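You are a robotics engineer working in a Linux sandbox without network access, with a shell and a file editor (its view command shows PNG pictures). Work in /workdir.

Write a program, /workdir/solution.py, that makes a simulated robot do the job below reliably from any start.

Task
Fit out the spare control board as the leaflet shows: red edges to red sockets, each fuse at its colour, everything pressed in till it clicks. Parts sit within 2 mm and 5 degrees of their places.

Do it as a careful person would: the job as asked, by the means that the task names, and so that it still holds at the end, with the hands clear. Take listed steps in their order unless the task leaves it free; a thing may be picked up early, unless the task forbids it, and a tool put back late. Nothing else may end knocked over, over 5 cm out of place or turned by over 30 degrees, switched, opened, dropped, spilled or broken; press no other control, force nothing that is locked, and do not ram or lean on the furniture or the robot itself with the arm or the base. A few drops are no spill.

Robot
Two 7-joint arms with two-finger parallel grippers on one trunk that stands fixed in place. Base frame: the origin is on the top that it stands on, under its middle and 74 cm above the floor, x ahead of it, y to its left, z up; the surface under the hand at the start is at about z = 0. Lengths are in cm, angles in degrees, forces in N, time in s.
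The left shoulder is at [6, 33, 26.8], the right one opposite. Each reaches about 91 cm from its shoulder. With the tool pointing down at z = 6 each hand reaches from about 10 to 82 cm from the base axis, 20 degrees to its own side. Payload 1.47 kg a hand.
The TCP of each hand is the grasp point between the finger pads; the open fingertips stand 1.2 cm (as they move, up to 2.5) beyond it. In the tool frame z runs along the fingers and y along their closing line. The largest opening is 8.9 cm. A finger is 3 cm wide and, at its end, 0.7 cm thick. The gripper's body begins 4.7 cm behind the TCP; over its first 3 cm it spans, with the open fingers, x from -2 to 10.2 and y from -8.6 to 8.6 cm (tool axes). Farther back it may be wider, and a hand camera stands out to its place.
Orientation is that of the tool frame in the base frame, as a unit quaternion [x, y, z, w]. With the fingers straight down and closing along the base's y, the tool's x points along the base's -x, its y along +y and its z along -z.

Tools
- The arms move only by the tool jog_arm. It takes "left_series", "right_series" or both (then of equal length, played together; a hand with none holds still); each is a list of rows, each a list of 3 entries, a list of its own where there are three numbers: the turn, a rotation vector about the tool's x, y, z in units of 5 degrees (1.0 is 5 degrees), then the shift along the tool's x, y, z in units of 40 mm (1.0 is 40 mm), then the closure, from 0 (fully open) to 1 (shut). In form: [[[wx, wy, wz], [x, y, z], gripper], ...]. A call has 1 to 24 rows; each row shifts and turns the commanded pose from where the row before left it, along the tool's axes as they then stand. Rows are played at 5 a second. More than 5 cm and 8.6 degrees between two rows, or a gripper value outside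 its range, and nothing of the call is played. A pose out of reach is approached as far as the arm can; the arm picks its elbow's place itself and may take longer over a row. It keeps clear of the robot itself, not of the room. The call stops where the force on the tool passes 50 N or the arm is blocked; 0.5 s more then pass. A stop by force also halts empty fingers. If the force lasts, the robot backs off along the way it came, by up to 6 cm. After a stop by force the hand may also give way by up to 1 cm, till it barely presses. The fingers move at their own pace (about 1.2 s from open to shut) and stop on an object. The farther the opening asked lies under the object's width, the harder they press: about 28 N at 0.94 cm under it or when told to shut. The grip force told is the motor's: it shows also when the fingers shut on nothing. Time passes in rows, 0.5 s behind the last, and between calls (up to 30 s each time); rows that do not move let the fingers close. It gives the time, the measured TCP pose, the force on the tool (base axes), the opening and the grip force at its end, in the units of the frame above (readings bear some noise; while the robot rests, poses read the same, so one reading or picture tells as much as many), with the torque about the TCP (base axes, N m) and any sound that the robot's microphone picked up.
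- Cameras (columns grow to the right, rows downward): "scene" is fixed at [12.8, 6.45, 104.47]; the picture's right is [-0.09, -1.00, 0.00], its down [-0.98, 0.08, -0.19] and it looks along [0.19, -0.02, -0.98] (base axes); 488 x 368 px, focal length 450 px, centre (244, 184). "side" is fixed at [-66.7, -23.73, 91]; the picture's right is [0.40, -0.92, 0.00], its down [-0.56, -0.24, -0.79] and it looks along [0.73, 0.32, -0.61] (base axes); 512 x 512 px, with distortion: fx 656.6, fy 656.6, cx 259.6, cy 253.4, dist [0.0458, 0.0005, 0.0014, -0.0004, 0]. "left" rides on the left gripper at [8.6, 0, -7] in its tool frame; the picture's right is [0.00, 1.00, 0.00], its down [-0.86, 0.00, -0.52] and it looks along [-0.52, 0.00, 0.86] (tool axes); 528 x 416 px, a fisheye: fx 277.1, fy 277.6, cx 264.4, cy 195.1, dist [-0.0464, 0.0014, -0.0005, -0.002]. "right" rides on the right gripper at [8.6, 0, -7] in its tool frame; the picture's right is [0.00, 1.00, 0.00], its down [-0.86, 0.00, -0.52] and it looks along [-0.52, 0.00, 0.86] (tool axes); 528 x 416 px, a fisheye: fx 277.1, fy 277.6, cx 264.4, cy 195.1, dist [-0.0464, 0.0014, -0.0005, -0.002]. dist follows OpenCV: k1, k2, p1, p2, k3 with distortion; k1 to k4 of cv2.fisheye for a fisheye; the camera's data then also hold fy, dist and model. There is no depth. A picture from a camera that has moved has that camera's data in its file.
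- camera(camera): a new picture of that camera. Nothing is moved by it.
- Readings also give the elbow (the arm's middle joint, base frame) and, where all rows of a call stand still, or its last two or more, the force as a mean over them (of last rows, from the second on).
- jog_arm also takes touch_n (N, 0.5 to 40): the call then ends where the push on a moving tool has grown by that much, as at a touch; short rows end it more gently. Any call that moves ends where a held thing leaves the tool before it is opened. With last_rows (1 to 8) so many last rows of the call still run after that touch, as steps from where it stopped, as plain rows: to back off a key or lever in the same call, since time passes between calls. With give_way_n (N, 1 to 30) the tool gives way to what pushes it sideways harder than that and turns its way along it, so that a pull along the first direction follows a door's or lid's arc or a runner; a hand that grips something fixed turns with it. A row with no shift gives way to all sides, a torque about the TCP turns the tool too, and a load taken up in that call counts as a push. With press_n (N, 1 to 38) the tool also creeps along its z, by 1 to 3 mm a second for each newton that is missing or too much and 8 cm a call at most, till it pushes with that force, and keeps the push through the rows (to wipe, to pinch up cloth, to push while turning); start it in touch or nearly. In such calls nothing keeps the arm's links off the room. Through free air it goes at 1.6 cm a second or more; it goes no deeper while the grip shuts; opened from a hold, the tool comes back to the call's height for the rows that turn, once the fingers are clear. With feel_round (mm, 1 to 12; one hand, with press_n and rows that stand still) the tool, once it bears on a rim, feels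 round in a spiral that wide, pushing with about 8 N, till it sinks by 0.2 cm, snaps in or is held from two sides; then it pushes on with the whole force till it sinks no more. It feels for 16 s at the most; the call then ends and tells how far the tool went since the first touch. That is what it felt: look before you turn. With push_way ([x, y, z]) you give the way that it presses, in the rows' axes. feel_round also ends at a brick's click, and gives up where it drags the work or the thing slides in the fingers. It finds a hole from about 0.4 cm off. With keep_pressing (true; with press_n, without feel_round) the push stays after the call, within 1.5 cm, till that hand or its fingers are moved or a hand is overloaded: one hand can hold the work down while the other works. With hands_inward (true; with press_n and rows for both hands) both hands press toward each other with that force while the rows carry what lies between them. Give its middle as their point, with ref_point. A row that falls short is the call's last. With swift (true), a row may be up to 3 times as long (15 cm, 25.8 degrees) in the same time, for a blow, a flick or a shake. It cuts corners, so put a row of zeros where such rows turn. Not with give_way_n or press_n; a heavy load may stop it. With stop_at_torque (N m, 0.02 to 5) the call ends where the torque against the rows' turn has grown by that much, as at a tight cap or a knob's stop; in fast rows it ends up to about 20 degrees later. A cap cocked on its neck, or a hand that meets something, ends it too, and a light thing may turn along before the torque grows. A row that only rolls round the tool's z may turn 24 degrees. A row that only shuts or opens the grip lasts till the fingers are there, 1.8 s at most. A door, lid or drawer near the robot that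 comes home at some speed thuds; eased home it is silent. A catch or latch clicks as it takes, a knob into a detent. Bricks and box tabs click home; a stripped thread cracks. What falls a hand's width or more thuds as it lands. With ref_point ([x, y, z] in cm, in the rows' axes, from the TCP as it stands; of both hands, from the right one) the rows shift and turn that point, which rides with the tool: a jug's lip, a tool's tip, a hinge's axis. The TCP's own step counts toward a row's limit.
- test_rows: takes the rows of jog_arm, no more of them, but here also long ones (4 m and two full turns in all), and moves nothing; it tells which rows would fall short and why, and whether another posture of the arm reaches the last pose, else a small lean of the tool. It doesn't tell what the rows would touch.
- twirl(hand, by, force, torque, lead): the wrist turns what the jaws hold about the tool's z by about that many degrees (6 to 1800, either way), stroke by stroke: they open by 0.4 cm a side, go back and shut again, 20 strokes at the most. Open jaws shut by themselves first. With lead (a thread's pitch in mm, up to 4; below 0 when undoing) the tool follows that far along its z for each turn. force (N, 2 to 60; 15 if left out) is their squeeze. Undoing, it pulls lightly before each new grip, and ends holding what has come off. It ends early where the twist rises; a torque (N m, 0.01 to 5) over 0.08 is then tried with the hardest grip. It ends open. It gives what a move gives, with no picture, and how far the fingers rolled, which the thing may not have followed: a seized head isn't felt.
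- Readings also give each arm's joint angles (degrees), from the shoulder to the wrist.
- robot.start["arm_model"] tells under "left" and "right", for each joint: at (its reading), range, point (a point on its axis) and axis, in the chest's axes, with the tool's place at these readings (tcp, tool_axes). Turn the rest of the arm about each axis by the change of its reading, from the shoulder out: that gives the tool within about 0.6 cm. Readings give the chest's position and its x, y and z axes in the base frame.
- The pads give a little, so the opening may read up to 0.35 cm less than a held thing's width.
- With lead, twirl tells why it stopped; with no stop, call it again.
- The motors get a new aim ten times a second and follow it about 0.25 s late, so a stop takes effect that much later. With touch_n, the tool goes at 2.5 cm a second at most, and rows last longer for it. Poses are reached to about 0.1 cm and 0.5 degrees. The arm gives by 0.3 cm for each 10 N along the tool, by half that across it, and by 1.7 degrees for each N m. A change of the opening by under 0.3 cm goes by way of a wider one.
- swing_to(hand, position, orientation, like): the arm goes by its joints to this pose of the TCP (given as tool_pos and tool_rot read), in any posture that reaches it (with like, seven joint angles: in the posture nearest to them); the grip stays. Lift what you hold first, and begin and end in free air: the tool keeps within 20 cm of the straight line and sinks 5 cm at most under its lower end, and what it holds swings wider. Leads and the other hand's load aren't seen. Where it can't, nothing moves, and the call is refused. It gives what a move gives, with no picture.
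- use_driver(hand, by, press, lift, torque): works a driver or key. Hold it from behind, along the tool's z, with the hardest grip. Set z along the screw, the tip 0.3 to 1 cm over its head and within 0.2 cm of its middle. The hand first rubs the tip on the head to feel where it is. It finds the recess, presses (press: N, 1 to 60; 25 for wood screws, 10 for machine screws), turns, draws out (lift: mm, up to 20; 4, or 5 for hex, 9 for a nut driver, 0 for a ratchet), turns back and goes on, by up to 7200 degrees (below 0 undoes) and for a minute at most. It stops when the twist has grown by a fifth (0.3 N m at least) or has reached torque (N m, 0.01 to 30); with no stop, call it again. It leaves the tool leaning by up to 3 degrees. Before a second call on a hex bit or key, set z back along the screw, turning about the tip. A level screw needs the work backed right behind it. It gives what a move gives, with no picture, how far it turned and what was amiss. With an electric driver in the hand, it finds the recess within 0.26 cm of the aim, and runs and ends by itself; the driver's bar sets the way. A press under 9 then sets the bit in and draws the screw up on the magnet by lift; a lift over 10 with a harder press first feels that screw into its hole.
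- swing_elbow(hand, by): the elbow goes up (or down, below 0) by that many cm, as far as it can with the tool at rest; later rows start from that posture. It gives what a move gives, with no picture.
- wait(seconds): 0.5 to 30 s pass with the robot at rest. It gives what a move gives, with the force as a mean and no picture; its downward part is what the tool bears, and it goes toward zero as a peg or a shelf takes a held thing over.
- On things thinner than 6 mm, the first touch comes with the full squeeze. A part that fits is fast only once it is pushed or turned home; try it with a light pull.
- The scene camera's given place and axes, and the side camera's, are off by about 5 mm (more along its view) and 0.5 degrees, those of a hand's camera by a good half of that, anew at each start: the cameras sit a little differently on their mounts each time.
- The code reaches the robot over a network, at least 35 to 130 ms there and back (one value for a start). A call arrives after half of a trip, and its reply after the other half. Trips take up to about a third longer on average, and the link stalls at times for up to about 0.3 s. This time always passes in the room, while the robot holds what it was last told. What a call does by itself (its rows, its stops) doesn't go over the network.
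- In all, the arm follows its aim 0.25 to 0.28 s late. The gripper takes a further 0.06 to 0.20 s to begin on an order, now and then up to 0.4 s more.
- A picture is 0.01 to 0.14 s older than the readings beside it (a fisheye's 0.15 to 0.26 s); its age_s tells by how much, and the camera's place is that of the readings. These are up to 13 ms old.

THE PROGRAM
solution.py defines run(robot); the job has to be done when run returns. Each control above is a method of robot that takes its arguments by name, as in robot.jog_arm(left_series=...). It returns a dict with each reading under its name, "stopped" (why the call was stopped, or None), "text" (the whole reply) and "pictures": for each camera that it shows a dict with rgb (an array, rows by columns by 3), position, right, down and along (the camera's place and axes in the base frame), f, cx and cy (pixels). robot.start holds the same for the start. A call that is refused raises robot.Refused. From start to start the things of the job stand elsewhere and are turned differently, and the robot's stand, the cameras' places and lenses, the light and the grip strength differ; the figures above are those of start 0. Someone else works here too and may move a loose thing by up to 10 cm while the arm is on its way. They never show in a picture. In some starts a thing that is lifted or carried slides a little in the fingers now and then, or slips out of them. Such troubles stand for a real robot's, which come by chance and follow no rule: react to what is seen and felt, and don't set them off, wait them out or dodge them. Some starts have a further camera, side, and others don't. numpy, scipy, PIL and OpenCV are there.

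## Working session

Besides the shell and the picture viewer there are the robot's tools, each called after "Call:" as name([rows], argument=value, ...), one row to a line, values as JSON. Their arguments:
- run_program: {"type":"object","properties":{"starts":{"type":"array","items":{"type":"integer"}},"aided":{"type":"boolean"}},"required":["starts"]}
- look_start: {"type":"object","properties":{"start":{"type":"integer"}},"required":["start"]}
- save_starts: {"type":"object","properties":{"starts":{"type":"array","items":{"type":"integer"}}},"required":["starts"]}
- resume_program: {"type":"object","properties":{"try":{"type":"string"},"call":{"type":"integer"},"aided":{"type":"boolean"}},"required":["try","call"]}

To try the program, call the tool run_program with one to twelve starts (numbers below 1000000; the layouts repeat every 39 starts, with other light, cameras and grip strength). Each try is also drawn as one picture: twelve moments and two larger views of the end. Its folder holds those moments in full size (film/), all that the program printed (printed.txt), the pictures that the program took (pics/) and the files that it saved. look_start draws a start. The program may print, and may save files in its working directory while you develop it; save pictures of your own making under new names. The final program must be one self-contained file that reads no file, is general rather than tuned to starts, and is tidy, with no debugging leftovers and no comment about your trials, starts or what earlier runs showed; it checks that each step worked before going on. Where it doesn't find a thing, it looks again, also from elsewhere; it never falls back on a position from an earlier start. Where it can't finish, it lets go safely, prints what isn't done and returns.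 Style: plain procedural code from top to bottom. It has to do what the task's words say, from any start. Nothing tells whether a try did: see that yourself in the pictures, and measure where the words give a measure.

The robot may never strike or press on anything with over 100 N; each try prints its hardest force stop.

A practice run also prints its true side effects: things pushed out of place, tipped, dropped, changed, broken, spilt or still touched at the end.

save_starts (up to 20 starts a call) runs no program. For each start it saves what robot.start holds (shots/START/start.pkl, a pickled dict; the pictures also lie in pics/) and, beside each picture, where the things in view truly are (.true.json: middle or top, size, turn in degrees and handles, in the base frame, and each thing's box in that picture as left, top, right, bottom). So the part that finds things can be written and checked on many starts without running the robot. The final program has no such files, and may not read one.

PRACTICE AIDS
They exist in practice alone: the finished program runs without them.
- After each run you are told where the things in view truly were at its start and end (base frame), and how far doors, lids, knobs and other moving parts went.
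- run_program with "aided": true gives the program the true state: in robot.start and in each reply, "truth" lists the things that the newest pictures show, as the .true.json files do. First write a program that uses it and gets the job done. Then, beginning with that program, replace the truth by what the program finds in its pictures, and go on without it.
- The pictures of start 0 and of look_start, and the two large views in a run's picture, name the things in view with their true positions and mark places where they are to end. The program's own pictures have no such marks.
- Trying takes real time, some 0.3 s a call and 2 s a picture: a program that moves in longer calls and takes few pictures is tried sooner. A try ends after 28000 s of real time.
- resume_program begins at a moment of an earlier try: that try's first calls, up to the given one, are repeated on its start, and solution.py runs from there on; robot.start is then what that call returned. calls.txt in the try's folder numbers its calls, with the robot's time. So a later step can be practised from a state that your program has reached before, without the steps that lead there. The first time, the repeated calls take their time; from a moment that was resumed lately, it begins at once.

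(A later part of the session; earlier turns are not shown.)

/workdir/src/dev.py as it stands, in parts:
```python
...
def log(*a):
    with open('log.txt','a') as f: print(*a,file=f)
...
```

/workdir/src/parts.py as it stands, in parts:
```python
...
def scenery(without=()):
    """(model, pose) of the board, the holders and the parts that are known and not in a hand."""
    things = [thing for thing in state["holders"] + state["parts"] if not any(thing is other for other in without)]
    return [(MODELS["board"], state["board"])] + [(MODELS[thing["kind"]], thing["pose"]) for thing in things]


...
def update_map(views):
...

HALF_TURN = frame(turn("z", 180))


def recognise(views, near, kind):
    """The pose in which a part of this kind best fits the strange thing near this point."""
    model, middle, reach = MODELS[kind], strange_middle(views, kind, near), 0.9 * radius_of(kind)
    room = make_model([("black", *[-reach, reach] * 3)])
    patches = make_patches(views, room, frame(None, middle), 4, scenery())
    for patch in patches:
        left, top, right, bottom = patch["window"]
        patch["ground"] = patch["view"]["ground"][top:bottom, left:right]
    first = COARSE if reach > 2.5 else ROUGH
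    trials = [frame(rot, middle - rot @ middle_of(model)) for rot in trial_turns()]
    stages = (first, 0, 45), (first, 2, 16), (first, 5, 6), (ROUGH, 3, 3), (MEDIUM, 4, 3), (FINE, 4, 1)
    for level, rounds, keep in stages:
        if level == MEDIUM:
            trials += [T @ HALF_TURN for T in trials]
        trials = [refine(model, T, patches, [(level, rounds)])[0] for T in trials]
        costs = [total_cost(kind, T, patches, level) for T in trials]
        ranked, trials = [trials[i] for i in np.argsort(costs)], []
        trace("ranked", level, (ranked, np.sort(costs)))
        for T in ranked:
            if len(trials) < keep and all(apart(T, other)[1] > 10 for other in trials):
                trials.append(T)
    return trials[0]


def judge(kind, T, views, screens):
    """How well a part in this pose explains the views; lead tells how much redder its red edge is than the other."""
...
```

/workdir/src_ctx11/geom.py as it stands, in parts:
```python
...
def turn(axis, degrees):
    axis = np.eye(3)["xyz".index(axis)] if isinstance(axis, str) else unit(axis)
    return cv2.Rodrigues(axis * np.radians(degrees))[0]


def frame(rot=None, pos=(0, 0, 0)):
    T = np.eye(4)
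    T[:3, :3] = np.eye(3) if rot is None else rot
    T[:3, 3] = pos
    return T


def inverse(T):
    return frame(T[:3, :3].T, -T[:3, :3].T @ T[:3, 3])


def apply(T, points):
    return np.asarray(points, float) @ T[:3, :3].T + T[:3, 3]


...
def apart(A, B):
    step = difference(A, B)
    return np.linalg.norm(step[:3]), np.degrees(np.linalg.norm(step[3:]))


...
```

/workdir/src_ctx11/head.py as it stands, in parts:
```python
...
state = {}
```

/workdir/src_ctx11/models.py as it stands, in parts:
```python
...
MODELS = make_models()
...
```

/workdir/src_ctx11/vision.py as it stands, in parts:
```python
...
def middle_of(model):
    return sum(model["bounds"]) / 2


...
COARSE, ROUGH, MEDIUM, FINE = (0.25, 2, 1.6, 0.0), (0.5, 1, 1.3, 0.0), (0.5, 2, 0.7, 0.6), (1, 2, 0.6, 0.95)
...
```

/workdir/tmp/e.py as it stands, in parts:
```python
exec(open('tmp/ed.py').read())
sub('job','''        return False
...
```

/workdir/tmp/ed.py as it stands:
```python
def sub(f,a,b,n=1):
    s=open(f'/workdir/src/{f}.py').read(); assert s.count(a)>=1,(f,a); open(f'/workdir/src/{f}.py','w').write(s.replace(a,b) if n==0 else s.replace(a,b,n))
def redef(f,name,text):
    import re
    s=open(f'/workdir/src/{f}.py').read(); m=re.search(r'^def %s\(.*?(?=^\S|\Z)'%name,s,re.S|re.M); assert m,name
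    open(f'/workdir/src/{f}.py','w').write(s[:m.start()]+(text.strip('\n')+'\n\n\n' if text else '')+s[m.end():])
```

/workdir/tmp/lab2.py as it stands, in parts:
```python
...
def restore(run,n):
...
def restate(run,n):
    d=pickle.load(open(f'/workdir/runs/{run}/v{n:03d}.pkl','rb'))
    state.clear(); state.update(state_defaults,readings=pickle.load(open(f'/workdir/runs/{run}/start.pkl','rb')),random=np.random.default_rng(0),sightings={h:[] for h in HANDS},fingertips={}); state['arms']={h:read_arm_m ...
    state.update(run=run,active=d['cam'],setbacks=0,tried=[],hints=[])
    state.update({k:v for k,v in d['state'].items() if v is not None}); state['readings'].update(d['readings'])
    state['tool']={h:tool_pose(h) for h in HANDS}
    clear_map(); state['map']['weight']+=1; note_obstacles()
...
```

```bash
cd /workdir && cp -r src src_ctx12 && python - <<'E'
exec(open('tmp/ed.py').read())
sub('parts','''HALF_TURN = frame(turn("z", 180))

''','''HALF_TURN = frame(turn("z", 180))


def lookalikes(kind, T):
    """The poses in which the part has much the same outline as in this one; the terminal block is as high as wide."""
    middle = frame(None, middle_of(MODELS[kind]))
    return [T @ middle @ frame(turn("y", tilt) @ turn("z", yaw)) @ inverse(middle)
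            for tilt in range(0, 360 if kind == "terminal block" else 1, 90) for yaw in (0, 180)]

''')
sub('parts','''            trials += [T @ HALF_TURN for T in trials]
''','''            trials = [other for T in trials for other in lookalikes(kind, T)]
''')
sub('parts','''(ROUGH, 3, 3), (MEDIUM, 4, 3), (FINE, 4, 1)''','''(ROUGH, 3, 3), (MEDIUM, 4, 4), (FINE, 4, 1)''')
E
cat > tmp/t2.py <<'E'
exec(open('/workdir/tmp/lab2.py').read())
k='terminal block'; M=MODELS[k]
last={}
def trace(name,a,r):
    if name=='ranked': last[a]=r
runs=sorted(r for r in os.listdir('runs') if r[:3] in sys.argv[1:])
for run in runs:
    if not os.path.exists(f'runs/{run}/log.txt'): continue
    L=open(f'runs/{run}/log.txt').read().splitlines()
    for i,l in enumerate(L):
        if 'identify at' in l and k in l and 'GOOD' in l:
            n0=next(int(x.split()[1]) for x in L[i::-1] if x.startswith('  pic'))
            at=np.array(re.search(r'identify at \[(.*?)\]',l)[1].split(),float)
            try:
                V=[restore(run,n) for n in (n0-1,n0)]; restate(run,n0)
            except Exception as e: print(run,'skip',e); break
            state['parts']=[p for p in state['parts'] if p['seated'] or p['kind']!=k]
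            update_map(V); t=time.time(); T=recognise(V,apply(state['board'],at),k); t=time.time()-t
            v=judge(k,T,V,scenery()); f=last[FINE]; m=last[MEDIUM]
            other=next((c for TT,c in zip(*f) if apart(TT,T)[1]>30),np.nan); otherm=next((c for TT,c in zip(*m) if apart(TT,T)[1]>30),np.nan); ownm=next((c for TT,c in zip(*m) if apart(TT,T)[1]<30),np.nan)
            print(run,'old',re.search(r'up \[(.*?)\]',l)[1],re.search(r'tilt \S+',l) and re.search(r'tilt \S+',l)[0],'new',T[2,:3].round(1),'sh %.2f fi %.2f'%(v['share'],v['fine']),'fine ratio %.2f med %.2f t %.1f'%(other/f[1][0],otherm/ownm,t),flush=True)
E
(python tmp/t2.py 032 029 > tmp/o1.txt 2>&1 &) ; python tmp/t2.py 031 028 > tmp/o2.txt 2>&1; sleep 5; cat tmp/o1.txt tmp/o2.txt | sed 's/  */ /g'
```

```text
029_start1 old 0. -0.01 1. tilt 1/0] new [ 0. -0. 1.] sh 0.94 fi 0.73 fine ratio 1.47 med 1.44 t 2.2
029_start15 old -0.01 -0.01 1. tilt 1/0] new [-0. -0. 1.] sh 0.92 fi 0.67 fine ratio 1.61 med 1.75 t 2.3
029_start20 old 0.01 -0.01 1. tilt 1/0] new [ 0. -0. 1.] sh 0.94 fi 0.74 fine ratio 1.36 med 1.36 t 2.2
029_start22 old -0. 0.05 1. tilt 3/0] new [-0. 0.1 1. ] sh 0.93 fi 0.71 fine ratio 1.37 med 1.41 t 2.0
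029_start23 old 0.01 -0.03 1. tilt 2/0] new [ 0. -0. 1.] sh 0.94 fi 0.75 fine ratio 1.35 med 1.33 t 2.2
029_start25 old 0.02 -0.02 1. tilt 2/0] new [ 0. -0. 1.] sh 0.92 fi 0.67 fine ratio 1.28 med 1.22 t 1.7
029_start27 old -0.01 -0.03 1. tilt 2/0] new [-0. -0. 1.] sh 0.93 fi 0.69 fine ratio 1.36 med 1.29 t 2.2
029_start29 old 0. 0.02 1. tilt 1/0] new [0. 0. 1.] sh 0.94 fi 0.75 fine ratio 2.04 med 2.17 t 2.2
029_start31 old 0.05 0.12 -0.99 tilt 172/0] new [ 0. -0. 1.] sh 0.92 fi 0.72 fine ratio 1.42 med 1.38 t 2.2
029_start31 old 0.06 0.12 -0.99 tilt 172/0] new [0. 0. 1.] sh 0.91 fi 0.74 fine ratio 1.47 med 1.30 t 2.4
029_start31 old 0.02 -0.01 1. tilt 1/0] new [ 0. -0. 1.] sh 0.94 fi 0.77 fine ratio 1.40 med 1.31 t 2.6
029_start32 old 0.02 0.02 1. tilt 2/0] new [0. 0. 1.] sh 0.94 fi 0.75 fine ratio 1.34 med 1.27 t 2.4
029_start6 old -0.01 -0.06 1. tilt 3/0] new [-0. -0.1 1. ] sh 0.96 fi 0.81 fine ratio 1.41 med 1.17 t 2.0
029_start6 old -0. -0.03 1. tilt 2/0] new [-0. -0. 1.] sh 0.93 fi 0.70 fine ratio 1.42 med 1.29 t 2.3
029_start8 old 0.02 0.04 1. tilt 3/0] new [0. 0. 1.] sh 0.95 fi 0.76 fine ratio 1.26 med 1.27 t 2.5
032_start40 old 0.01 -0.02 1. tilt 1/0] new [ 0. -0. 1.] sh 0.92 fi 0.68 fine ratio 1.45 med 1.36 t 2.4
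032_start41 old 0. 0.03 1. tilt 2/0] new [0. 0. 1.] sh 0.94 fi 0.74 fine ratio 1.60 med 1.81 t 2.4
032_start44 old -0.01 -0.04 1. tilt 2/0] new [-0. -0. 1.] sh 0.93 fi 0.69 fine ratio 1.26 med 1.30 t 2.1
032_start45 old 0.01 -0.06 1. tilt 3/0] new [ 0. -0.1 1. ] sh 0.94 fi 0.73 fine ratio 1.39 med 1.18 t 1.9
032_start5 old 1. 0.04 -0.05 tilt 93/0] new [-0. 0. 1.] sh 0.94 fi 0.79 fine ratio 1.14 med 1.08 t 2.1
032_start50 old 0.01 0.04 1. tilt 2/0] new [0. 0. 1.] sh 0.92 fi 0.70 fine ratio 1.51 med 1.43 t 2.5
032_start51 old 0. 0.04 1. tilt 3/0] new [0. 0. 1.] sh 0.94 fi 0.75 fine ratio 1.83 med 1.85 t 2.5
032_start64 old -0.01 -0.01 1. tilt 1/0] new [-0. -0. 1.] sh 0.95 fi 0.73 fine ratio 1.37 med 1.55 t 2.7
032_start67 old -0.01 0.04 1. tilt 2/0] new [-0. 0. 1.] sh 0.93 fi 0.71 fine ratio 1.33 med 1.36 t 2.6
032_start69 old 0. 0.05 1. tilt 3/0] new [0. 0. 1.] sh 0.95 fi 0.70 fine ratio 1.59 med 2.02 t 2.2
032_start73 old -0.02 0.02 1. tilt 2/0] new [-0. 0. 1.] sh 0.90 fi 0.69 fine ratio 1.59 med 1.40 t 2.5
032_start76 old 0.01 0.03 1. tilt 2/0] new [0. 0. 1.] sh 0.94 fi 0.72 fine ratio 1.67 med 1.75 t 2.9
028_start1 old 0. 0. 1. tilt 0/0] new [0. 0. 1.] sh 0.92 fi 0.66 fine ratio 1.33 med 1.38 t 2.2
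028_start13 old -0.02 -0.01 1. tilt 1/0] new [-0. -0. 1.] sh 0.91 fi 0.72 fine ratio 1.66 med 1.42 t 2.5
028_start16 old 0. 0.02 1. tilt 1/0] new [0. 0. 1.] sh 0.93 fi 0.79 fine ratio 1.64 med 1.56 t 2.0
028_start16 old 0.02 0.02 1. tilt 2/0] new [0. 0. 1.] sh 0.91 fi 0.62 fine ratio 1.42 med 1.40 t 2.2
028_start17 old 0. 0.05 1. tilt 3/0] new [0. 0. 1.] sh 0.97 fi 0.80 fine ratio 1.33 med 1.33 t 1.7
028_start18 old 0.01 -0.01 1. tilt 1/0] new [ 0. -0. 1.] sh 0.95 fi 0.78 fine ratio 1.52 med 1.53 t 2.3
028_start24 old 0.03 0.05 1. tilt 3/0] new [0. 0. 1.] sh 0.93 fi 0.70 fine ratio 1.47 med 1.43 t 2.2
028_start25 old 0. -0.02 1. tilt 1/0] new [ 0. -0. 1.] sh 0.92 fi 0.66 fine ratio 1.45 med 1.50 t 2.5
028_start3 old -0. 0.03 1. tilt 2/0] new [-0. 0. 1.] sh 0.94 fi 0.71 fine ratio 1.26 med 1.36 t 2.2
028_start4 old -0.01 -0.04 1. tilt 2/0] new [-0. -0. 1.] sh 0.95 fi 0.72 fine ratio 1.47 med 1.30 t 2.4
028_start6 old 0. -0.05 1. tilt 3/0] new [ 0. -0. 1.] sh 0.93 fi 0.74 fine ratio 1.56 med 1.43 t 2.8
028_start8 old 0. -0. 1. tilt 0/0] new [0. 0. 1.] sh 0.95 fi 0.80 fine ratio 1.30 med 1.11 t 2.6
028_start9 old 0.01 -0.02 1. tilt 1/0] new [ 0. -0. 1.] sh 0.94 fi 0.74 fine ratio 1.62 med 1.52 t 2.4
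031_start1 old 0.01 -0.02 1. tilt 1/0] new [ 0. -0. 1.] sh 0.95 fi 0.76 fine ratio 1.60 med 1.61 t 2.7
031_start12 old 0. 0.04 1. tilt 2/0] new [0. 0. 1.] sh 0.94 fi 0.76 fine ratio 1.75 med 1.72 t 2.7
031_start17 old -0. 0.04 1. tilt 3/0] new [-0. 0. 1.] sh 0.96 fi 0.80 fine ratio 1.35 med 1.27 t 1.9
031_start22 old 0. 0.03 1. tilt 2/0] new [0. 0. 1.] sh 0.90 fi 0.69 fine ratio 1.28 med 1.23 t 2.4
031_start23 old 0.01 -0.04 1. tilt 2/0] new [ 0. -0. 1.] sh 0.94 fi 0.74 fine ratio 1.33 med 1.27 t 2.6
031_start25 old 0. -0.02 1. tilt 1/0] new [-0. -0. 1.] sh 0.94 fi 0.71 fine ratio 1.71 med 1.44 t 2.2
031_start34 old -0.03 0. 1. tilt 2/0] new [-0. -0. 1.] sh 0.89 fi 0.67 fine ratio 1.09 med 1.08 t 2.7
031_start5 old -0.01 -0.05 1. tilt 3/0] new [-0. -0. 1.] sh 0.91 fi 0.67 fine ratio 1.38 med 1.34 t 2.7
031_start53 old -0.02 0.01 1. tilt 1/0] new [-0. 0. 1.] sh 0.91 fi 0.70 fine ratio 1.39 med 1.22 t 2.4
031_start58 old -0.03 -0. 1. tilt 2/0] new [-0. 0. 1.] sh 0.93 fi 0.69 fine ratio 1.20 med 1.01 t 2.2
031_start67 old 0.39 -0.88 -0.26 None new [ 0.4 -0.9 -0.3] sh 0.52 fi 0.36 fine ratio 1.00 med 1.00 t 2.8
031_start67 old -0.15 0.96 -0.24 None new [ 0. -1. 0.2] sh 0.48 fi 0.39 fine ratio 1.02 med 0.94 t 2.6
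031_start67 old -0.2 0.93 0.31 None new [-0.4 -0.9 -0. ] sh 0.85 fi 0.43 fine ratio 1.33 med 1.18 t 2.3
031_start67 old 1. 0.03 -0.09 tilt 95/0] new [-0. -0.1 1. ] sh 0.81 fi 0.40 fine ratio 1.02 med 1.05 t 2.8
031_start67 old -0.01 0.04 -1. tilt 178/0] new [-0.1 -0. 1. ] sh 0.81 fi 0.45 fine ratio 1.13 med 1.01 t 2.5
031_start67 old -0.92 -0.13 -0.38 None new [-0.4 -0.1 0.9] sh 0.60 fi 0.31 fine ratio 1.00 med 1.05 t 3.3
031_start67 old 0. 0.11 0.99 tilt 6/0] new [0. 0.1 1. ] sh 0.83 fi 0.42 fine ratio 1.04 med 1.12 t 2.7
031_start67 old 0.38 0.84 0.4 None new [0.7 0.7 0.1] sh 0.58 fi 0.21 fine ratio 1.02 med 0.97 t 2.8
031_start67 old -0.04 -0.09 0.99 tilt 6/0] new [0. 0.1 1. ] sh 0.82 fi 0.38 fine ratio 1.01 med 1.02 t 2.4
031_start67 old -0.03 0.92 0.39 tilt 67/0] new [-0. 0.9 0.4] sh 0.72 fi 0.40 fine ratio 1.00 med 0.91 t 2.8
031_start67 old 0.85 0.21 0.48 None new [0.8 0.4 0.3] sh 0.53 fi 0.24 fine ratio 1.01 med 0.93 t 3.1
031_start67 old 0.11 -0.46 -0.88 None new [-0.1 0.2 -1. ] sh 0.80 fi 0.29 fine ratio 1.00 med 1.07 t 2.5
031_start67 old -0.84 0.1 0.53 tilt 58/0] new [-0.1 0.2 -1. ] sh 0.80 fi 0.30 fine ratio 1.07 med 1.07 t 2.5
031_start67 old -0.14 -0.12 -0.98 None new [-0.2 -0.1 -1. ] sh 0.53 fi 0.40 fine ratio 1.02 med 1.03 t 2.8
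031_start67 old -0.36 -0.93 -0.01 None new [-0.4 -0.9 -0. ] sh 0.67 fi 0.30 fine ratio 1.01 med 0.99 t 3.4
031_start67 old -0.01 1. 0.06 tilt 87/0] new [0. 1. 0.1] sh 0.83 fi 0.42 fine ratio 1.01 med 1.00 t 2.3
031_start67 old 0.98 0.19 0.09 None new [0. 1. 0.1] sh 0.83 fi 0.41 fine ratio 1.03 med 1.00 t 2.5
031_start67 old -0.05 -0.31 -0.95 None new [-0.6 0.1 0.8] sh 0.48 fi 0.28 fine ratio 1.01 med 0.95 t 2.5
031_start67 old -0.85 0.45 0.28 None new [-0.4 -0.2 0.9] sh 0.72 fi 0.39 fine ratio 1.01 med 0.98 t 2.8
031_start67 old -0.07 -0. 1. tilt 4/0] new [0. 1. 0.2] sh 0.78 fi 0.40 fine ratio 1.02 med 0.98 t 2.5
031_start67 old -0.01 -0.19 -0.98 tilt 169/0] new [-0. -0.2 -1. ] sh 0.77 fi 0.30 fine ratio 1.08 med 0.95 t 2.6
031_start67 old -0.02 0.98 0.21 tilt 78/0] new [-0. 1. 0.2] sh 0.79 fi 0.43 fine ratio 1.03 med 1.02 t 2.7
031_start67 old -0.15 0.29 -0.94 None new [-0. 0.5 0.9] sh 0.64 fi 0.30 fine ratio 1.00 med 0.99 t 2.7
031_start67 old 0.04 0.96 0.29 tilt 73/0] new [0. 1. 0.3] sh 0.78 fi 0.34 fine ratio 1.05 med 1.02 t 2.4
031_start67 old -0.03 -0.09 -1. tilt 174/0] new [ 0.1 -0.4 -0.9] sh 0.76 fi 0.27 fine ratio 1.01 med 0.92 t 2.2
031_start67 old 0.03 0.99 0.17 None new [-0. 0.8 0.6] sh 0.26 fi 0.08 fine ratio 1.05 med 1.00 t 2.6
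031_start67 old 0.36 0.86 0.35 None new [ 0.3 0.9 -0. ] sh 0.75 fi 0.33 fine ratio 1.27 med 1.15 t 2.1
031_start67 old -0.85 0.3 -0.44 None new [-0.8 -0.3 0.5] sh 0.67 fi 0.28 fine ratio 1.01 med 1.04 t 2.8
031_start67 old 0.13 0.98 0.17 None new [ 0.4 -0.9 0.1] sh 0.75 fi 0.47 fine ratio 1.37 med 1.38 t 2.3
031_start67 old -0.6 0.79 -0.15 None new [-0.1 1. 0. ] sh 0.64 fi 0.09 fine ratio 1.02 med 0.96 t 2.3
031_start75 old -0.02 -0.13 0.99 tilt 8/0] new [0. 0. 1.] sh 0.89 fi 0.59 fine ratio 1.39 med 0.97 t 2.0
```

```bash
cd /workdir && cat > tmp/t3.py <<'E'
import re,glob,numpy as np,collections
D=collections.defaultdict(list)
for f in sorted(glob.glob('/workdir/runs/0[23][0-9]_*/log.txt')):
    if f.split('/')[-2][:3]<'027': continue
    L=open(f).read().splitlines()
    for i,l in enumerate(L):
        if l.startswith('SEATED?') and i+2<len(L) and 'off seat' in L[i+1] and 'sits' in L[i+2]:
            k=re.match(r'SEATED\? (.*?) \[',l)[1]; a=float(L[i+1].split()[-1]); s=float(L[i+2].split()[-1]); m=re.search(r'tilt (\d+)/(\d+)',l)
            D[k.split()[-1]].append((np.sqrt(max(0,a*a-s*s)),s,a,int(m[2]) if m else -1,f.split('/')[-2],i))
for k,v in D.items():
    y=np.array([x[0] for x in v]); s=np.array([x[1] for x in v]); t=np.array([x[3] for x in v])
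    print(k,len(v),'yaw',np.percentile(y,[50,90,97,100]).round(1),'slant',np.percentile(s,[50,90,97,100]).round(1),'true tilt',np.bincount(t[t>=0]))
    print('   ',[(round(x[0],1),x[1],x[3],x[4],x[5]) for x in v if x[0]>3 or x[1]>4 or x[3]>3])
E
python tmp/t3.py | sed 's/np.float64//g'; cat tmp/fin.py; ls runs/032_start51
```

```text
driver 149 yaw [0.5 1.1 1.5 1.9] slant [1.7 2.9 3.9 4. ] true tilt [149]
    []
fuse 81 yaw [0.7 1.5 2.  6.4] slant [2.1 5.3 6.6 7.6] true tilt [24 50  7]
    [((0.0), 5.7, 0, '030_start38', 802), ((1.2), 7.0, 1, '031_start1', 362), ((1.0), 4.7, 0, '031_start1', 479), ((0.0), 5.6, 2, '031_start17', 464), ((1.0), 4.7, 1, '031_start17', 537), ((1.0), 5.2, 1, '031_start22', 394), ((0.0), 5.0, 1, '031_start22', 456), ((0.0), 5.6, 0, '031_start34', 632), ((1.0), 5.3, 1, '031_start53', 591), ((1.5), 5.9, 1, '031_start58', 367), ((0.0), 7.6, 0, '031_start58', 430), ((0.0), 7.6, 1, '031_start75', 432), ((1.6), 6.1, 0, '031_start75', 500), ((0.0), 4.2, 1, '032_start41', 466), ((0.0), 5.3, 0, '032_start45', 555), ((6.4), 0.6, 2, '032_start51', 764), ((0.0), 5.1, 1, '032_start67', 502)]
block 27 yaw [0.3 0.7 1.  1.1] slant [1.  1.7 2.1 2.1] true tilt [27]
    []
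module 55 yaw [0.2 0.8 1.1 1.2] slant [1.3 3.  3.4 4. ] true tilt [37 14  3  1]
    []
bridge 23 yaw [0.  0.4 0.4 0.5] slant [0.5 1.1 1.4 1.6] true tilt [23]
    []
import sys,re,glob,numpy as np
P=[(x,2.5,2.9) for x in (-5.7,-3.6,-1.5,.6,2.7)]+[(6.2,y,2.655) for y in(-.8,-2.4,-4)]+[(6.3,2.7,2.695),(1.7,-2.6,2.51),(-3.9,-2.6,2.85),(-1.5,2.5,3.57)]
P=np.array(P)
for d in sorted(glob.glob('/workdir/runs/'+sys.argv[1]+'_start*'),key=lambda d:int(d.split('start')[1])):
    R={}; pushed=[]
    for l in open(d+'/log.txt'):
        if l.startswith('PLAN'): pushed=[]
        if 'pushed tool' in l: pushed.append([float(x) for x in l.split('[')[1].split()[:3]])
        m=re.match(r'SEATED\? (\w+) \w+ \[(.*?)\].*err (-?\d+),(-?\d+),(-?\d+) tilt \d+/(\d+)',l)
        if m:
            t=np.array(m[2].split(),float)-np.array([m[3],m[4],m[5]],float)/100
            i=11 if m[1]=='fan' else np.linalg.norm(P[:11]-t,axis=1).argmin(); R[i]=(t-P[i],m[6],pushed[-2:])
    off=np.median([R[i][0] for i in R if i in(0,1,2,3,4,8,9,10)],0)
    print(d.split('start')[1],' '.join('%d:%d,%d,%d%s'%(i,*np.round(100*(R[i][0]-off)),'/'+R[i][1] if int(R[i][1])>1 else '')+('f' if R[i][2] and R[i][2][0][2]>.3 else '') for i in sorted(R)))
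calls.txt
film
film.png
log.txt
pics
printed.txt
solution.py
start.pkl
swings.pkl
v001.pkl
v002.pkl
v003.pkl
v004.pkl
v005.pkl
v006.pkl
v007.pkl
v008.pkl
v009.pkl
v010.pkl
v011.pkl
v012.pkl
v013.pkl
v014.pkl
v015.pkl
v016.pkl
v017.pkl
v018.pkl
v019.pkl
v020.pkl
v021.pkl
v022.pkl
v023.pkl
v024.pkl
v025.pkl
v026.pkl
v027.pkl
v028.pkl
v029.pkl
v030.pkl
v031.pkl
v032.pkl
v033.pkl
v034.pkl
v035.pkl
v036.pkl
v037.pkl
v038.pkl
v039.pkl
v040.pkl
v041.pkl
v042.pkl
v043.pkl
v044.pkl
v045.pkl
v046.pkl
v047.pkl
v048.pkl
v049.pkl
v050.pkl
v051.pkl
v052.pkl
v053.pkl
v054.pkl
v055.pkl
v056.pkl
v057.pkl
v058.pkl
v059.pkl
v060.pkl
v061.pkl
v062.pkl
v063.pkl
v064.pkl
v065.pkl
v066.pkl
v067.pkl
v068.pkl
v069.pkl
v070.pkl
v071.pkl
v072.pkl
v073.pkl
v074.pkl
v075.pkl
v076.pkl
v077.pkl
v078.pkl
v079.pkl
v080.pkl
v081.pkl
v082.pkl
v083.pkl
v084.pkl
v085.pkl
v086.pkl
v087.pkl
v088.pkl
v089.pkl
v090.pkl
v091.pkl
v092.pkl
v093.pkl
v094.pkl
v095.pkl
v096.pkl
v097.pkl
v098.pkl
v099.pkl
v100.pkl
v101.pkl
v102.pkl
v103.pkl
v104.pkl
v105.pkl
v106.pkl
v107.pkl
v108.pkl
v109.pkl
v110.pkl
v111.pkl
v112.pkl
v113.pkl
v114.pkl
v115.pkl
v116.pkl
v117.pkl
v118.pkl
v119.pkl
v120.pkl
v121.pkl
v122.pkl
v123.pkl
v124.pkl
v125.pkl
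v126.pkl
v127.pkl
v128.pkl
v129.pkl
v130.pkl
v131.pkl
v132.pkl
v133.pkl
v134.pkl
v135.pkl
v136.pkl
v137.pkl
v138.pkl
v139.pkl
v140.pkl
v141.pkl
v142.pkl
v143.pkl
v144.pkl
v145.pkl
v146.pkl
v147.pkl
v148.pkl
v149.pkl
v150.pkl
v151.pkl
v152.pkl
v153.pkl
v154.pkl
v155.pkl
v156.pkl
v157.pkl
v158.pkl
v159.pkl
v160.pkl
v161.pkl
v162.pkl
v163.pkl
v164.pkl
v165.pkl
```

```bash
cd /workdir && python tmp/lg.py 032_start51 700 45; cat src/grasp.py
```

```text
711  held change [-.04 -. -.14 .48 .3 -.11] slid .09 sh .89 fi .68 hue .95 lead .00 g 119 GOOD was [err -2,9,-10 tilt 0/1] now [err -3,8,4 tilt 0/1]
712  over seat: tool off [. .02 2.86 -.16 .1 -.09] board seen [.04 .01 .01 .03 -.02 .05]
715  held change [-.02 -.01 -.07 .56 2.3 -.11] slid .08 sh .88 fi .59 hue .95 lead .00 g 97 GOOD was [err -3,12,-5 tilt 0/2] now [err -6,11,2 tilt 3/2]
716  over seat: tool off [.02 .03 1.11 .27 -.16 -.05] board seen [.04 .04 .02 .02 . .07]
719  at grasp tool off [-.05 -.02 .88 .24 -.22 .37]
720  jog r t 927.2 [6.07 -2.39 6.31] lean 15 gap .5 F [-.1, .7, .7] STOP touch
721  pushed tool off [-.05 -.04 .39 -.16 .11 -.15]
722  jog r t 937.3 [6.08 -2.42 5.84] lean 16 gap .5 F [.7, .2, -.8] STOP it sank and bears again, or is held from two sides HEARD snap
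723  pushed tool off [-.04 -.07 -.08 -.07 .19 -1.31]
727 SEATED? blue fuse [6.07 -2.37 2.66] up [. -. 1.] [err -5,6,-7 tilt 0/0] sh .85 fi .52 hue .95 lead .00 g 136 GOOD
728  off seat .13 .00 .9
729  sits [-.13 .03 .] .1
730 PLAN yellow fuse [26.89 7.01 1.24] up [.16 .89 .42] [err -3,5,-1 tilt 65/62] FIT right cost 6.94 grip 1,0 bite .16 tip [. -.47 2.81] lean -10 -> 62 to [6.2 -4. 1.75]
738  refit yellow fuse [26.86 6.97 1.3] up [.16 .89 .42] [err -6,1,4 tilt 65/62] moved [-.05 .02 .06 .04 .06 -1.15] sh .73 fi .53 hue .95 lead .00 g 66 GOOD
741  refit yellow fuse [26.86 6.98 1.3] up [.16 .89 .43] [err -6,2,5 tilt 65/62] moved [.01 . . -.11 .48 .15] sh .68 fi .44 hue .95 lead .00 g 36 GOOD
743  at grasp tool off [.08 -.01 -.14 -.14 .07 -.28]
750  held change [-. . .01 .13 -.3 -.03] slid .00 sh .75 fi .34 hue .95 lead .00 g 84 GOOD was [err 2,1,14 tilt 0/2] now [err 1,0,14 tilt 0/2]
751  over seat: tool off [.08 .02 2.9 .37 -.16 .22] board seen [-.07 .06 .02 .01 .01 -.05]
754  held change [-. . . .15 .03 -.1] slid .00 sh .72 fi .43 hue .95 lead .00 g 75 GOOD was [err 4,-4,11 tilt 0/3] now [err 3,-4,10 tilt 0/3]
755  over seat: tool off [-.11 -.02 1.04 -.09 .16 .42] board seen [-.04 .04 .03 . .03 -.03]
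758  at grasp tool off [-.01 -.03 .79 -.08 .04 -.15]
759  jog r t 977.0 [6.12 -2.34 5.85] lean 62 gap 1.89 F [.1, .2, .5] STOP touch HEARD snap
760  pushed tool off [-.06 .02 .13 .08 .02 .26]
764 SEATED? yellow fuse [6.12 -4.09 2.65] up [.01 .01 1.] [err 0,-5,-7 tilt 1/2] sh .84 fi .65 hue .95 lead .00 g 126 GOOD
765  off seat .12 .00 6.4
766  sits [-.08 -.09 -.] .6
767 PLAN terminal block [3.64 -18.23 1.12] up [. .02 1.] [err -8,0,-1 tilt 1/0] FIT left cost 3.84 grip 1,1 bite .83 tip [-.52 . 1.63] lean 15 -> 15 to [6.3 2.7 1.57]
781  refit terminal block [3.67 -18.28 1.14] up [. . 1.] [err -5,-5,1 tilt 0/0] moved [-.05 -.05 .02 -1.12 -.16 -.16] sh .90 fi .61 hue .95 lead .00 g 144 GOOD
784  refit terminal block [3.66 -18.26 1.13] up [-. . 1.] [err -5,-3,1 tilt 0/0] moved [.01 . -. -.04 .36 .15] sh .85 fi .58 hue .95 lead .00 g 188 GOOD
786  at grasp tool off [.05 .03 . .37 -.03 .11]
791 REFUSED [82.19 -26.26 -16.56 153.07 -103.99 -6.94 83.52] 
794 REFUSED [72.09 -20.51 4.57 162.24 -57.38 23.22 116.14] 
800  held change [. -.01 .01 -.12 .02 -.09] slid .00 sh .49 fi .60 hue .95 lead .00 g 41 GOOD was [err -3,-2,-8 tilt 0/0] now [err -3,-3,-9 tilt 0/0]
801  over seat: tool off [.06 .03 3.16 .26 -.07 .03] board seen [. -.02 -.02 -.01 -.05 .]
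804  held change [-. -. . -.02 .05 -.08] slid .00 sh .55 fi .58 hue .95 lead .00 g 61 GOOD was [err -9,0,-7 tilt 0/0] now [err -9,-1,-7 tilt 0/0]
805  over seat: tool off [.03 -.04 1.39 .29 -.01 .09] board seen [-.01 . -.03 -.01 -.06 .]
809  at grasp tool off [.07 . 1.09 -.35 -.16 .16]
810  jog l t 1037.6 [6.53 2.68 5.64] lean 15 gap 1.27 F [-.2, -2.2, -3.7] STOP touch HEARD snap
811  pushed tool off [.06 -.03 .06 .22 .25 .17]
815 SEATED? terminal block [6.32 2.69 2.69] up [-.01 .01 1.] [err 0,2,-4 tilt 1/0] sh .85 fi .63 hue .95 lead .00 g 77 GOOD
816  off seat .02 -.00 .9
817  sits [.02 -.01 -.] 1.0
818 PLAN radio module [2.6 7.73 1.16] up [-. .71 .71] [err -3,6,13 tilt 45/41] FIT left cost 6.30 grip 1,0 bite .24 tip [. .77 1.16] lean 40 -> -5 to [1.7 -2.6 1.8]
830  refit radio module [2.61 7.69 1.17] up [-. .7 .72] [err -1,2,14 tilt 44/41] moved [-.03 -.01 . .05 -.8 -.24] sh .84 fi .57 hue .72 lead .74 g 180 GOOD
833  refit radio module [2.58 7.68 1.16] up [-. .68 .73] [err -4,1,13 tilt 43/41] moved [-. .03 -.02 -.22 -1.05 -.15] sh .79 fi .57 hue .68 lead .75 g 235 GOOD
# ---------------------------------------------------------------- choosing grasps


def opening_for(width, tight=False):
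    """How wide the fingers stand to pass something this wide; tight is for a part in its seat."""
    return width + min(0.45 if tight else 0.8, width)


def solids_near(things, point, reach, grow=0.0):
    """Axes, centres and half sizes of those solids of (model, pose) pairs that come this near the point."""
    axes = np.concatenate([np.broadcast_to(T[:3, :3], (len(model["halves"]), 3, 3)) for model, T in things])
    centres = np.concatenate([apply(T, model["centres"]) for model, T in things])
    halves = np.concatenate([model["halves"] for model, _ in things]) + [grow, grow, 0]
    outside = np.abs(((point - centres)[:, None] @ axes)[:, 0]) - halves
    near = np.linalg.norm(np.maximum(outside, 0), axis=1) < reach
    return axes[near], centres[near], halves[near]


def separation(poses, model, solids):
    """Gaps (poses, solids) between a model in these poses and each solid; below 0 where they overlap."""
    axes, centres, halves = (np.float32(array) for array in solids)
    poses = np.float32(poses)
    own = axes.transpose(0, 2, 1) @ poses[:, None, :3, :3]
    offsets = (centres - poses[:, None, :3, 3]) @ poses[:, :3, :3]
    straight = np.broadcast_to(np.eye(3, dtype=np.float32), own.shape)
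    crossed = np.cross(straight[:, :, :, None], own[:, :, None]).reshape(*own.shape[:2], 9, 3)
    lengths = np.linalg.norm(crossed, axis=-1, keepdims=True)
    ways = np.concatenate([straight, own, np.where(lengths > 0.01, crossed / (lengths + 1e-9), straight[:, :, :1])], 2)
    reach = (np.abs(ways @ own.swapaxes(2, 3)) * halves[:, None]).sum(-1, keepdims=True)
    between = (ways * offsets[:, :, None]).sum(-1, keepdims=True)
    between = between - np.tensordot(ways, np.float32(model["centres"]), (3, 1))
    return (np.abs(between) - np.tensordot(np.abs(ways), np.float32(model["halves"]), (3, 1)) - reach).max(2).min(-1)


def risk_of(gaps):
    return (2 * np.exp(-np.maximum(gaps, 0) / 0.07) + 30 * np.maximum(-gaps, 0)).sum(-1)


def finger_sweep(width, at_seat=False):
    """The room that the fingers take as they shut on something this wide, or open from it.

    At the seat they open less, and must not straddle a neighbour that is as wide as the part.
    """
    tip, inner, outer = finger_tip(width), max(0, width / 2 - 0.35 * at_seat), opening_for(width, at_seat) / 2
    return make_model([("black", -half, half, side * inner, side * (outer + thick), tip - 4.5, tip - back)
                       for side in (-1, 1) for half, thick, back in ((1.5, 0.62, 0), (0.8, 1.3, 0.7))])


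def grips_of(kind, pressing):
    for width, depth, bottom, top, firm_axes, other_axes in GRIPS[kind]:
        half = np.array([width, depth, top - bottom]) / 2
        for axis in map("xyz".index, firm_axes + ("" if pressing else other_axes)):
            yield {"centre": (bottom + top) / 2 * UP, "half": half, "axis": axis, "width": 2 * half[axis]}


def grip_frames(grip, samples):
    """Tool frames in the part's frame for rows of (angle about the closing line, sideways shift, depth)."""
    closing, first, second = np.roll(np.eye(3), -grip["axis"], 0)
    angle = np.radians(samples[:, :1])
    along = np.cos(angle) * first + np.sin(angle) * second
    across = np.cross(closing, along)
    tools = np.tile(np.eye(4), (len(samples), 1, 1))
    tools[:, :3, 0], tools[:, :3, 1], tools[:, :3, 2] = across, closing, along
    tools[:, :3, 3] = grip["centre"] + across * samples[:, 1:2] + along * (samples[:, 2:3] - finger_tip(grip["width"]))
    return tools


def lean_of(tools):
    return np.degrees(np.arccos(np.clip(-tools[:, 2, 2], -1, 1)))


def hold_cost(grip, tools, pressing):
    """Low where the pads cover much of the grip's faces and, for pressing the part in, lie near its upright.

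    A flat grip must not be pressed at a slant, or it pivots.
    Also gives the bite: how far the faces reach in between the pads.
    """
    half, axis = grip["half"], grip["axis"]
    steps = [np.linspace(-1, 1, int(np.clip(half[i] * 16, 3, 40))) if i != axis else [0] for i in range(3)]
    face = grip["centre"] + grid(*steps).reshape(-1, 3) * half
    local = (face - tools[:, None, :3, 3]) @ tools[:, :3, :3]
    behind = finger_tip(grip["width"]) - local[..., 2]
    inside = np.minimum(1.5 - np.abs(local[..., 0]), np.minimum(behind, 2.6 - behind))
    bite = inside.max(1)
    weights = np.clip(inside / 0.15, 0, 1) + 1e-9
    weights /= weights.sum(1, keepdims=True)
    middle = weights @ face
    spread = np.sqrt((weights * ((face - middle[:, None]) ** 2).sum(-1)).sum(1))
    lever = np.linalg.norm(middle[:, :2], axis=1)
    cost = 1.5 * np.exp(-np.maximum(bite - 0.15, 0) / 0.12) + 80 * np.maximum(0.15 - bite, 0)
    cost += 0.2 / (np.maximum(bite, 0) + 0.3) + 0.1 / (spread + 0.05)
    if pressing:
        cost += np.minimum(0.6 * (lever / (spread + 0.3)) ** 2, 4) + 0.5 * max(0, half[axis] / half[1 - axis] - 1.5)
        cost += 1.5 * (half[2] < 0.25) * (bite < 0.6) * (lean_of(tools) / 28) ** 4
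    return cost, bite


def lean_cost(tools):
    lean = lean_of(tools)
    return (lean / 60) ** 2 + (np.maximum(lean - 61, 0) / 3) ** 2 + 3 * tools[:, 2, 1] ** 2


def find_grasps(kind, places, zone=(-20, 20), pressing=False):
    """Grasps that fit the part in all these places, each a pose and the solids round it; best first.

    zone gives the heights, on the part, between which the fingers have to stay.
    With pressing, the last place is the seat.
    """
    model, grasps, random = MODELS[kind], [], state["random"]
    for grip in grips_of(kind, pressing):
        axis, fingers = grip["axis"], finger_sweep(grip["width"])
        sweeps = [fingers] * (len(places) - 1) + [finger_sweep(grip["width"], pressing)]
        wider = (np.abs(model["centres"] - grip["centre"]) + model["halves"] - grip["half"])[:, axis] > 0.03
        centres = np.vstack([model["centres"][wider], (zone[0] - 20) * UP, (zone[1] + 20) * UP])
        halves = np.vstack([model["halves"][wider], np.full((2, 3), 20)])
        own = np.tile(np.eye(3), (len(centres), 1, 1)), centres, halves
        angles = np.arange(0, 360, 10.0)[:, None]
        tools = grip_frames(grip, angles * [1, 0, 0])
        angles = angles[np.max([lean_cost(pose @ tools) for pose, _ in places], 0) < 12]
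        if not len(angles) or (axis == 2 and zone[1] < 20):
            continue
        best = angles * [1, 0, 0]
        for spread in (1, 0.5, 0.25, 0.12, 0.06, 0.03):
            samples = best[:, None] + random.normal(0, spread * np.array([12, 1.2, 0.8]), (len(best), 32, 3))
            samples[:, 0] = best
            samples[..., 0] = np.clip(samples[..., 0], angles - 5, angles + 5)
            samples = samples.reshape(-1, 3)
            tools = grip_frames(grip, samples)
            costs, bites = hold_cost(grip, tools, pressing)
            costs += risk_of(separation(tools, fingers, own))
            for (pose, solids), sweep in zip(places, sweeps):
                costs += lean_cost(pose @ tools) + risk_of(separation(pose @ tools, sweep, solids))
            rows = np.arange(len(best)) * 32 + costs.reshape(-1, 32).argmin(1)
            best = samples[rows]
        grasps += [dict(grip, cost=costs[row], bite=bites[row], tool=tools[row] @ flip)
                   for row in rows for flip in (np.eye(4), HALF_TURN) if costs[row] < 12]
    return sorted(grasps, key=lambda grasp: grasp["cost"])[:72]
```

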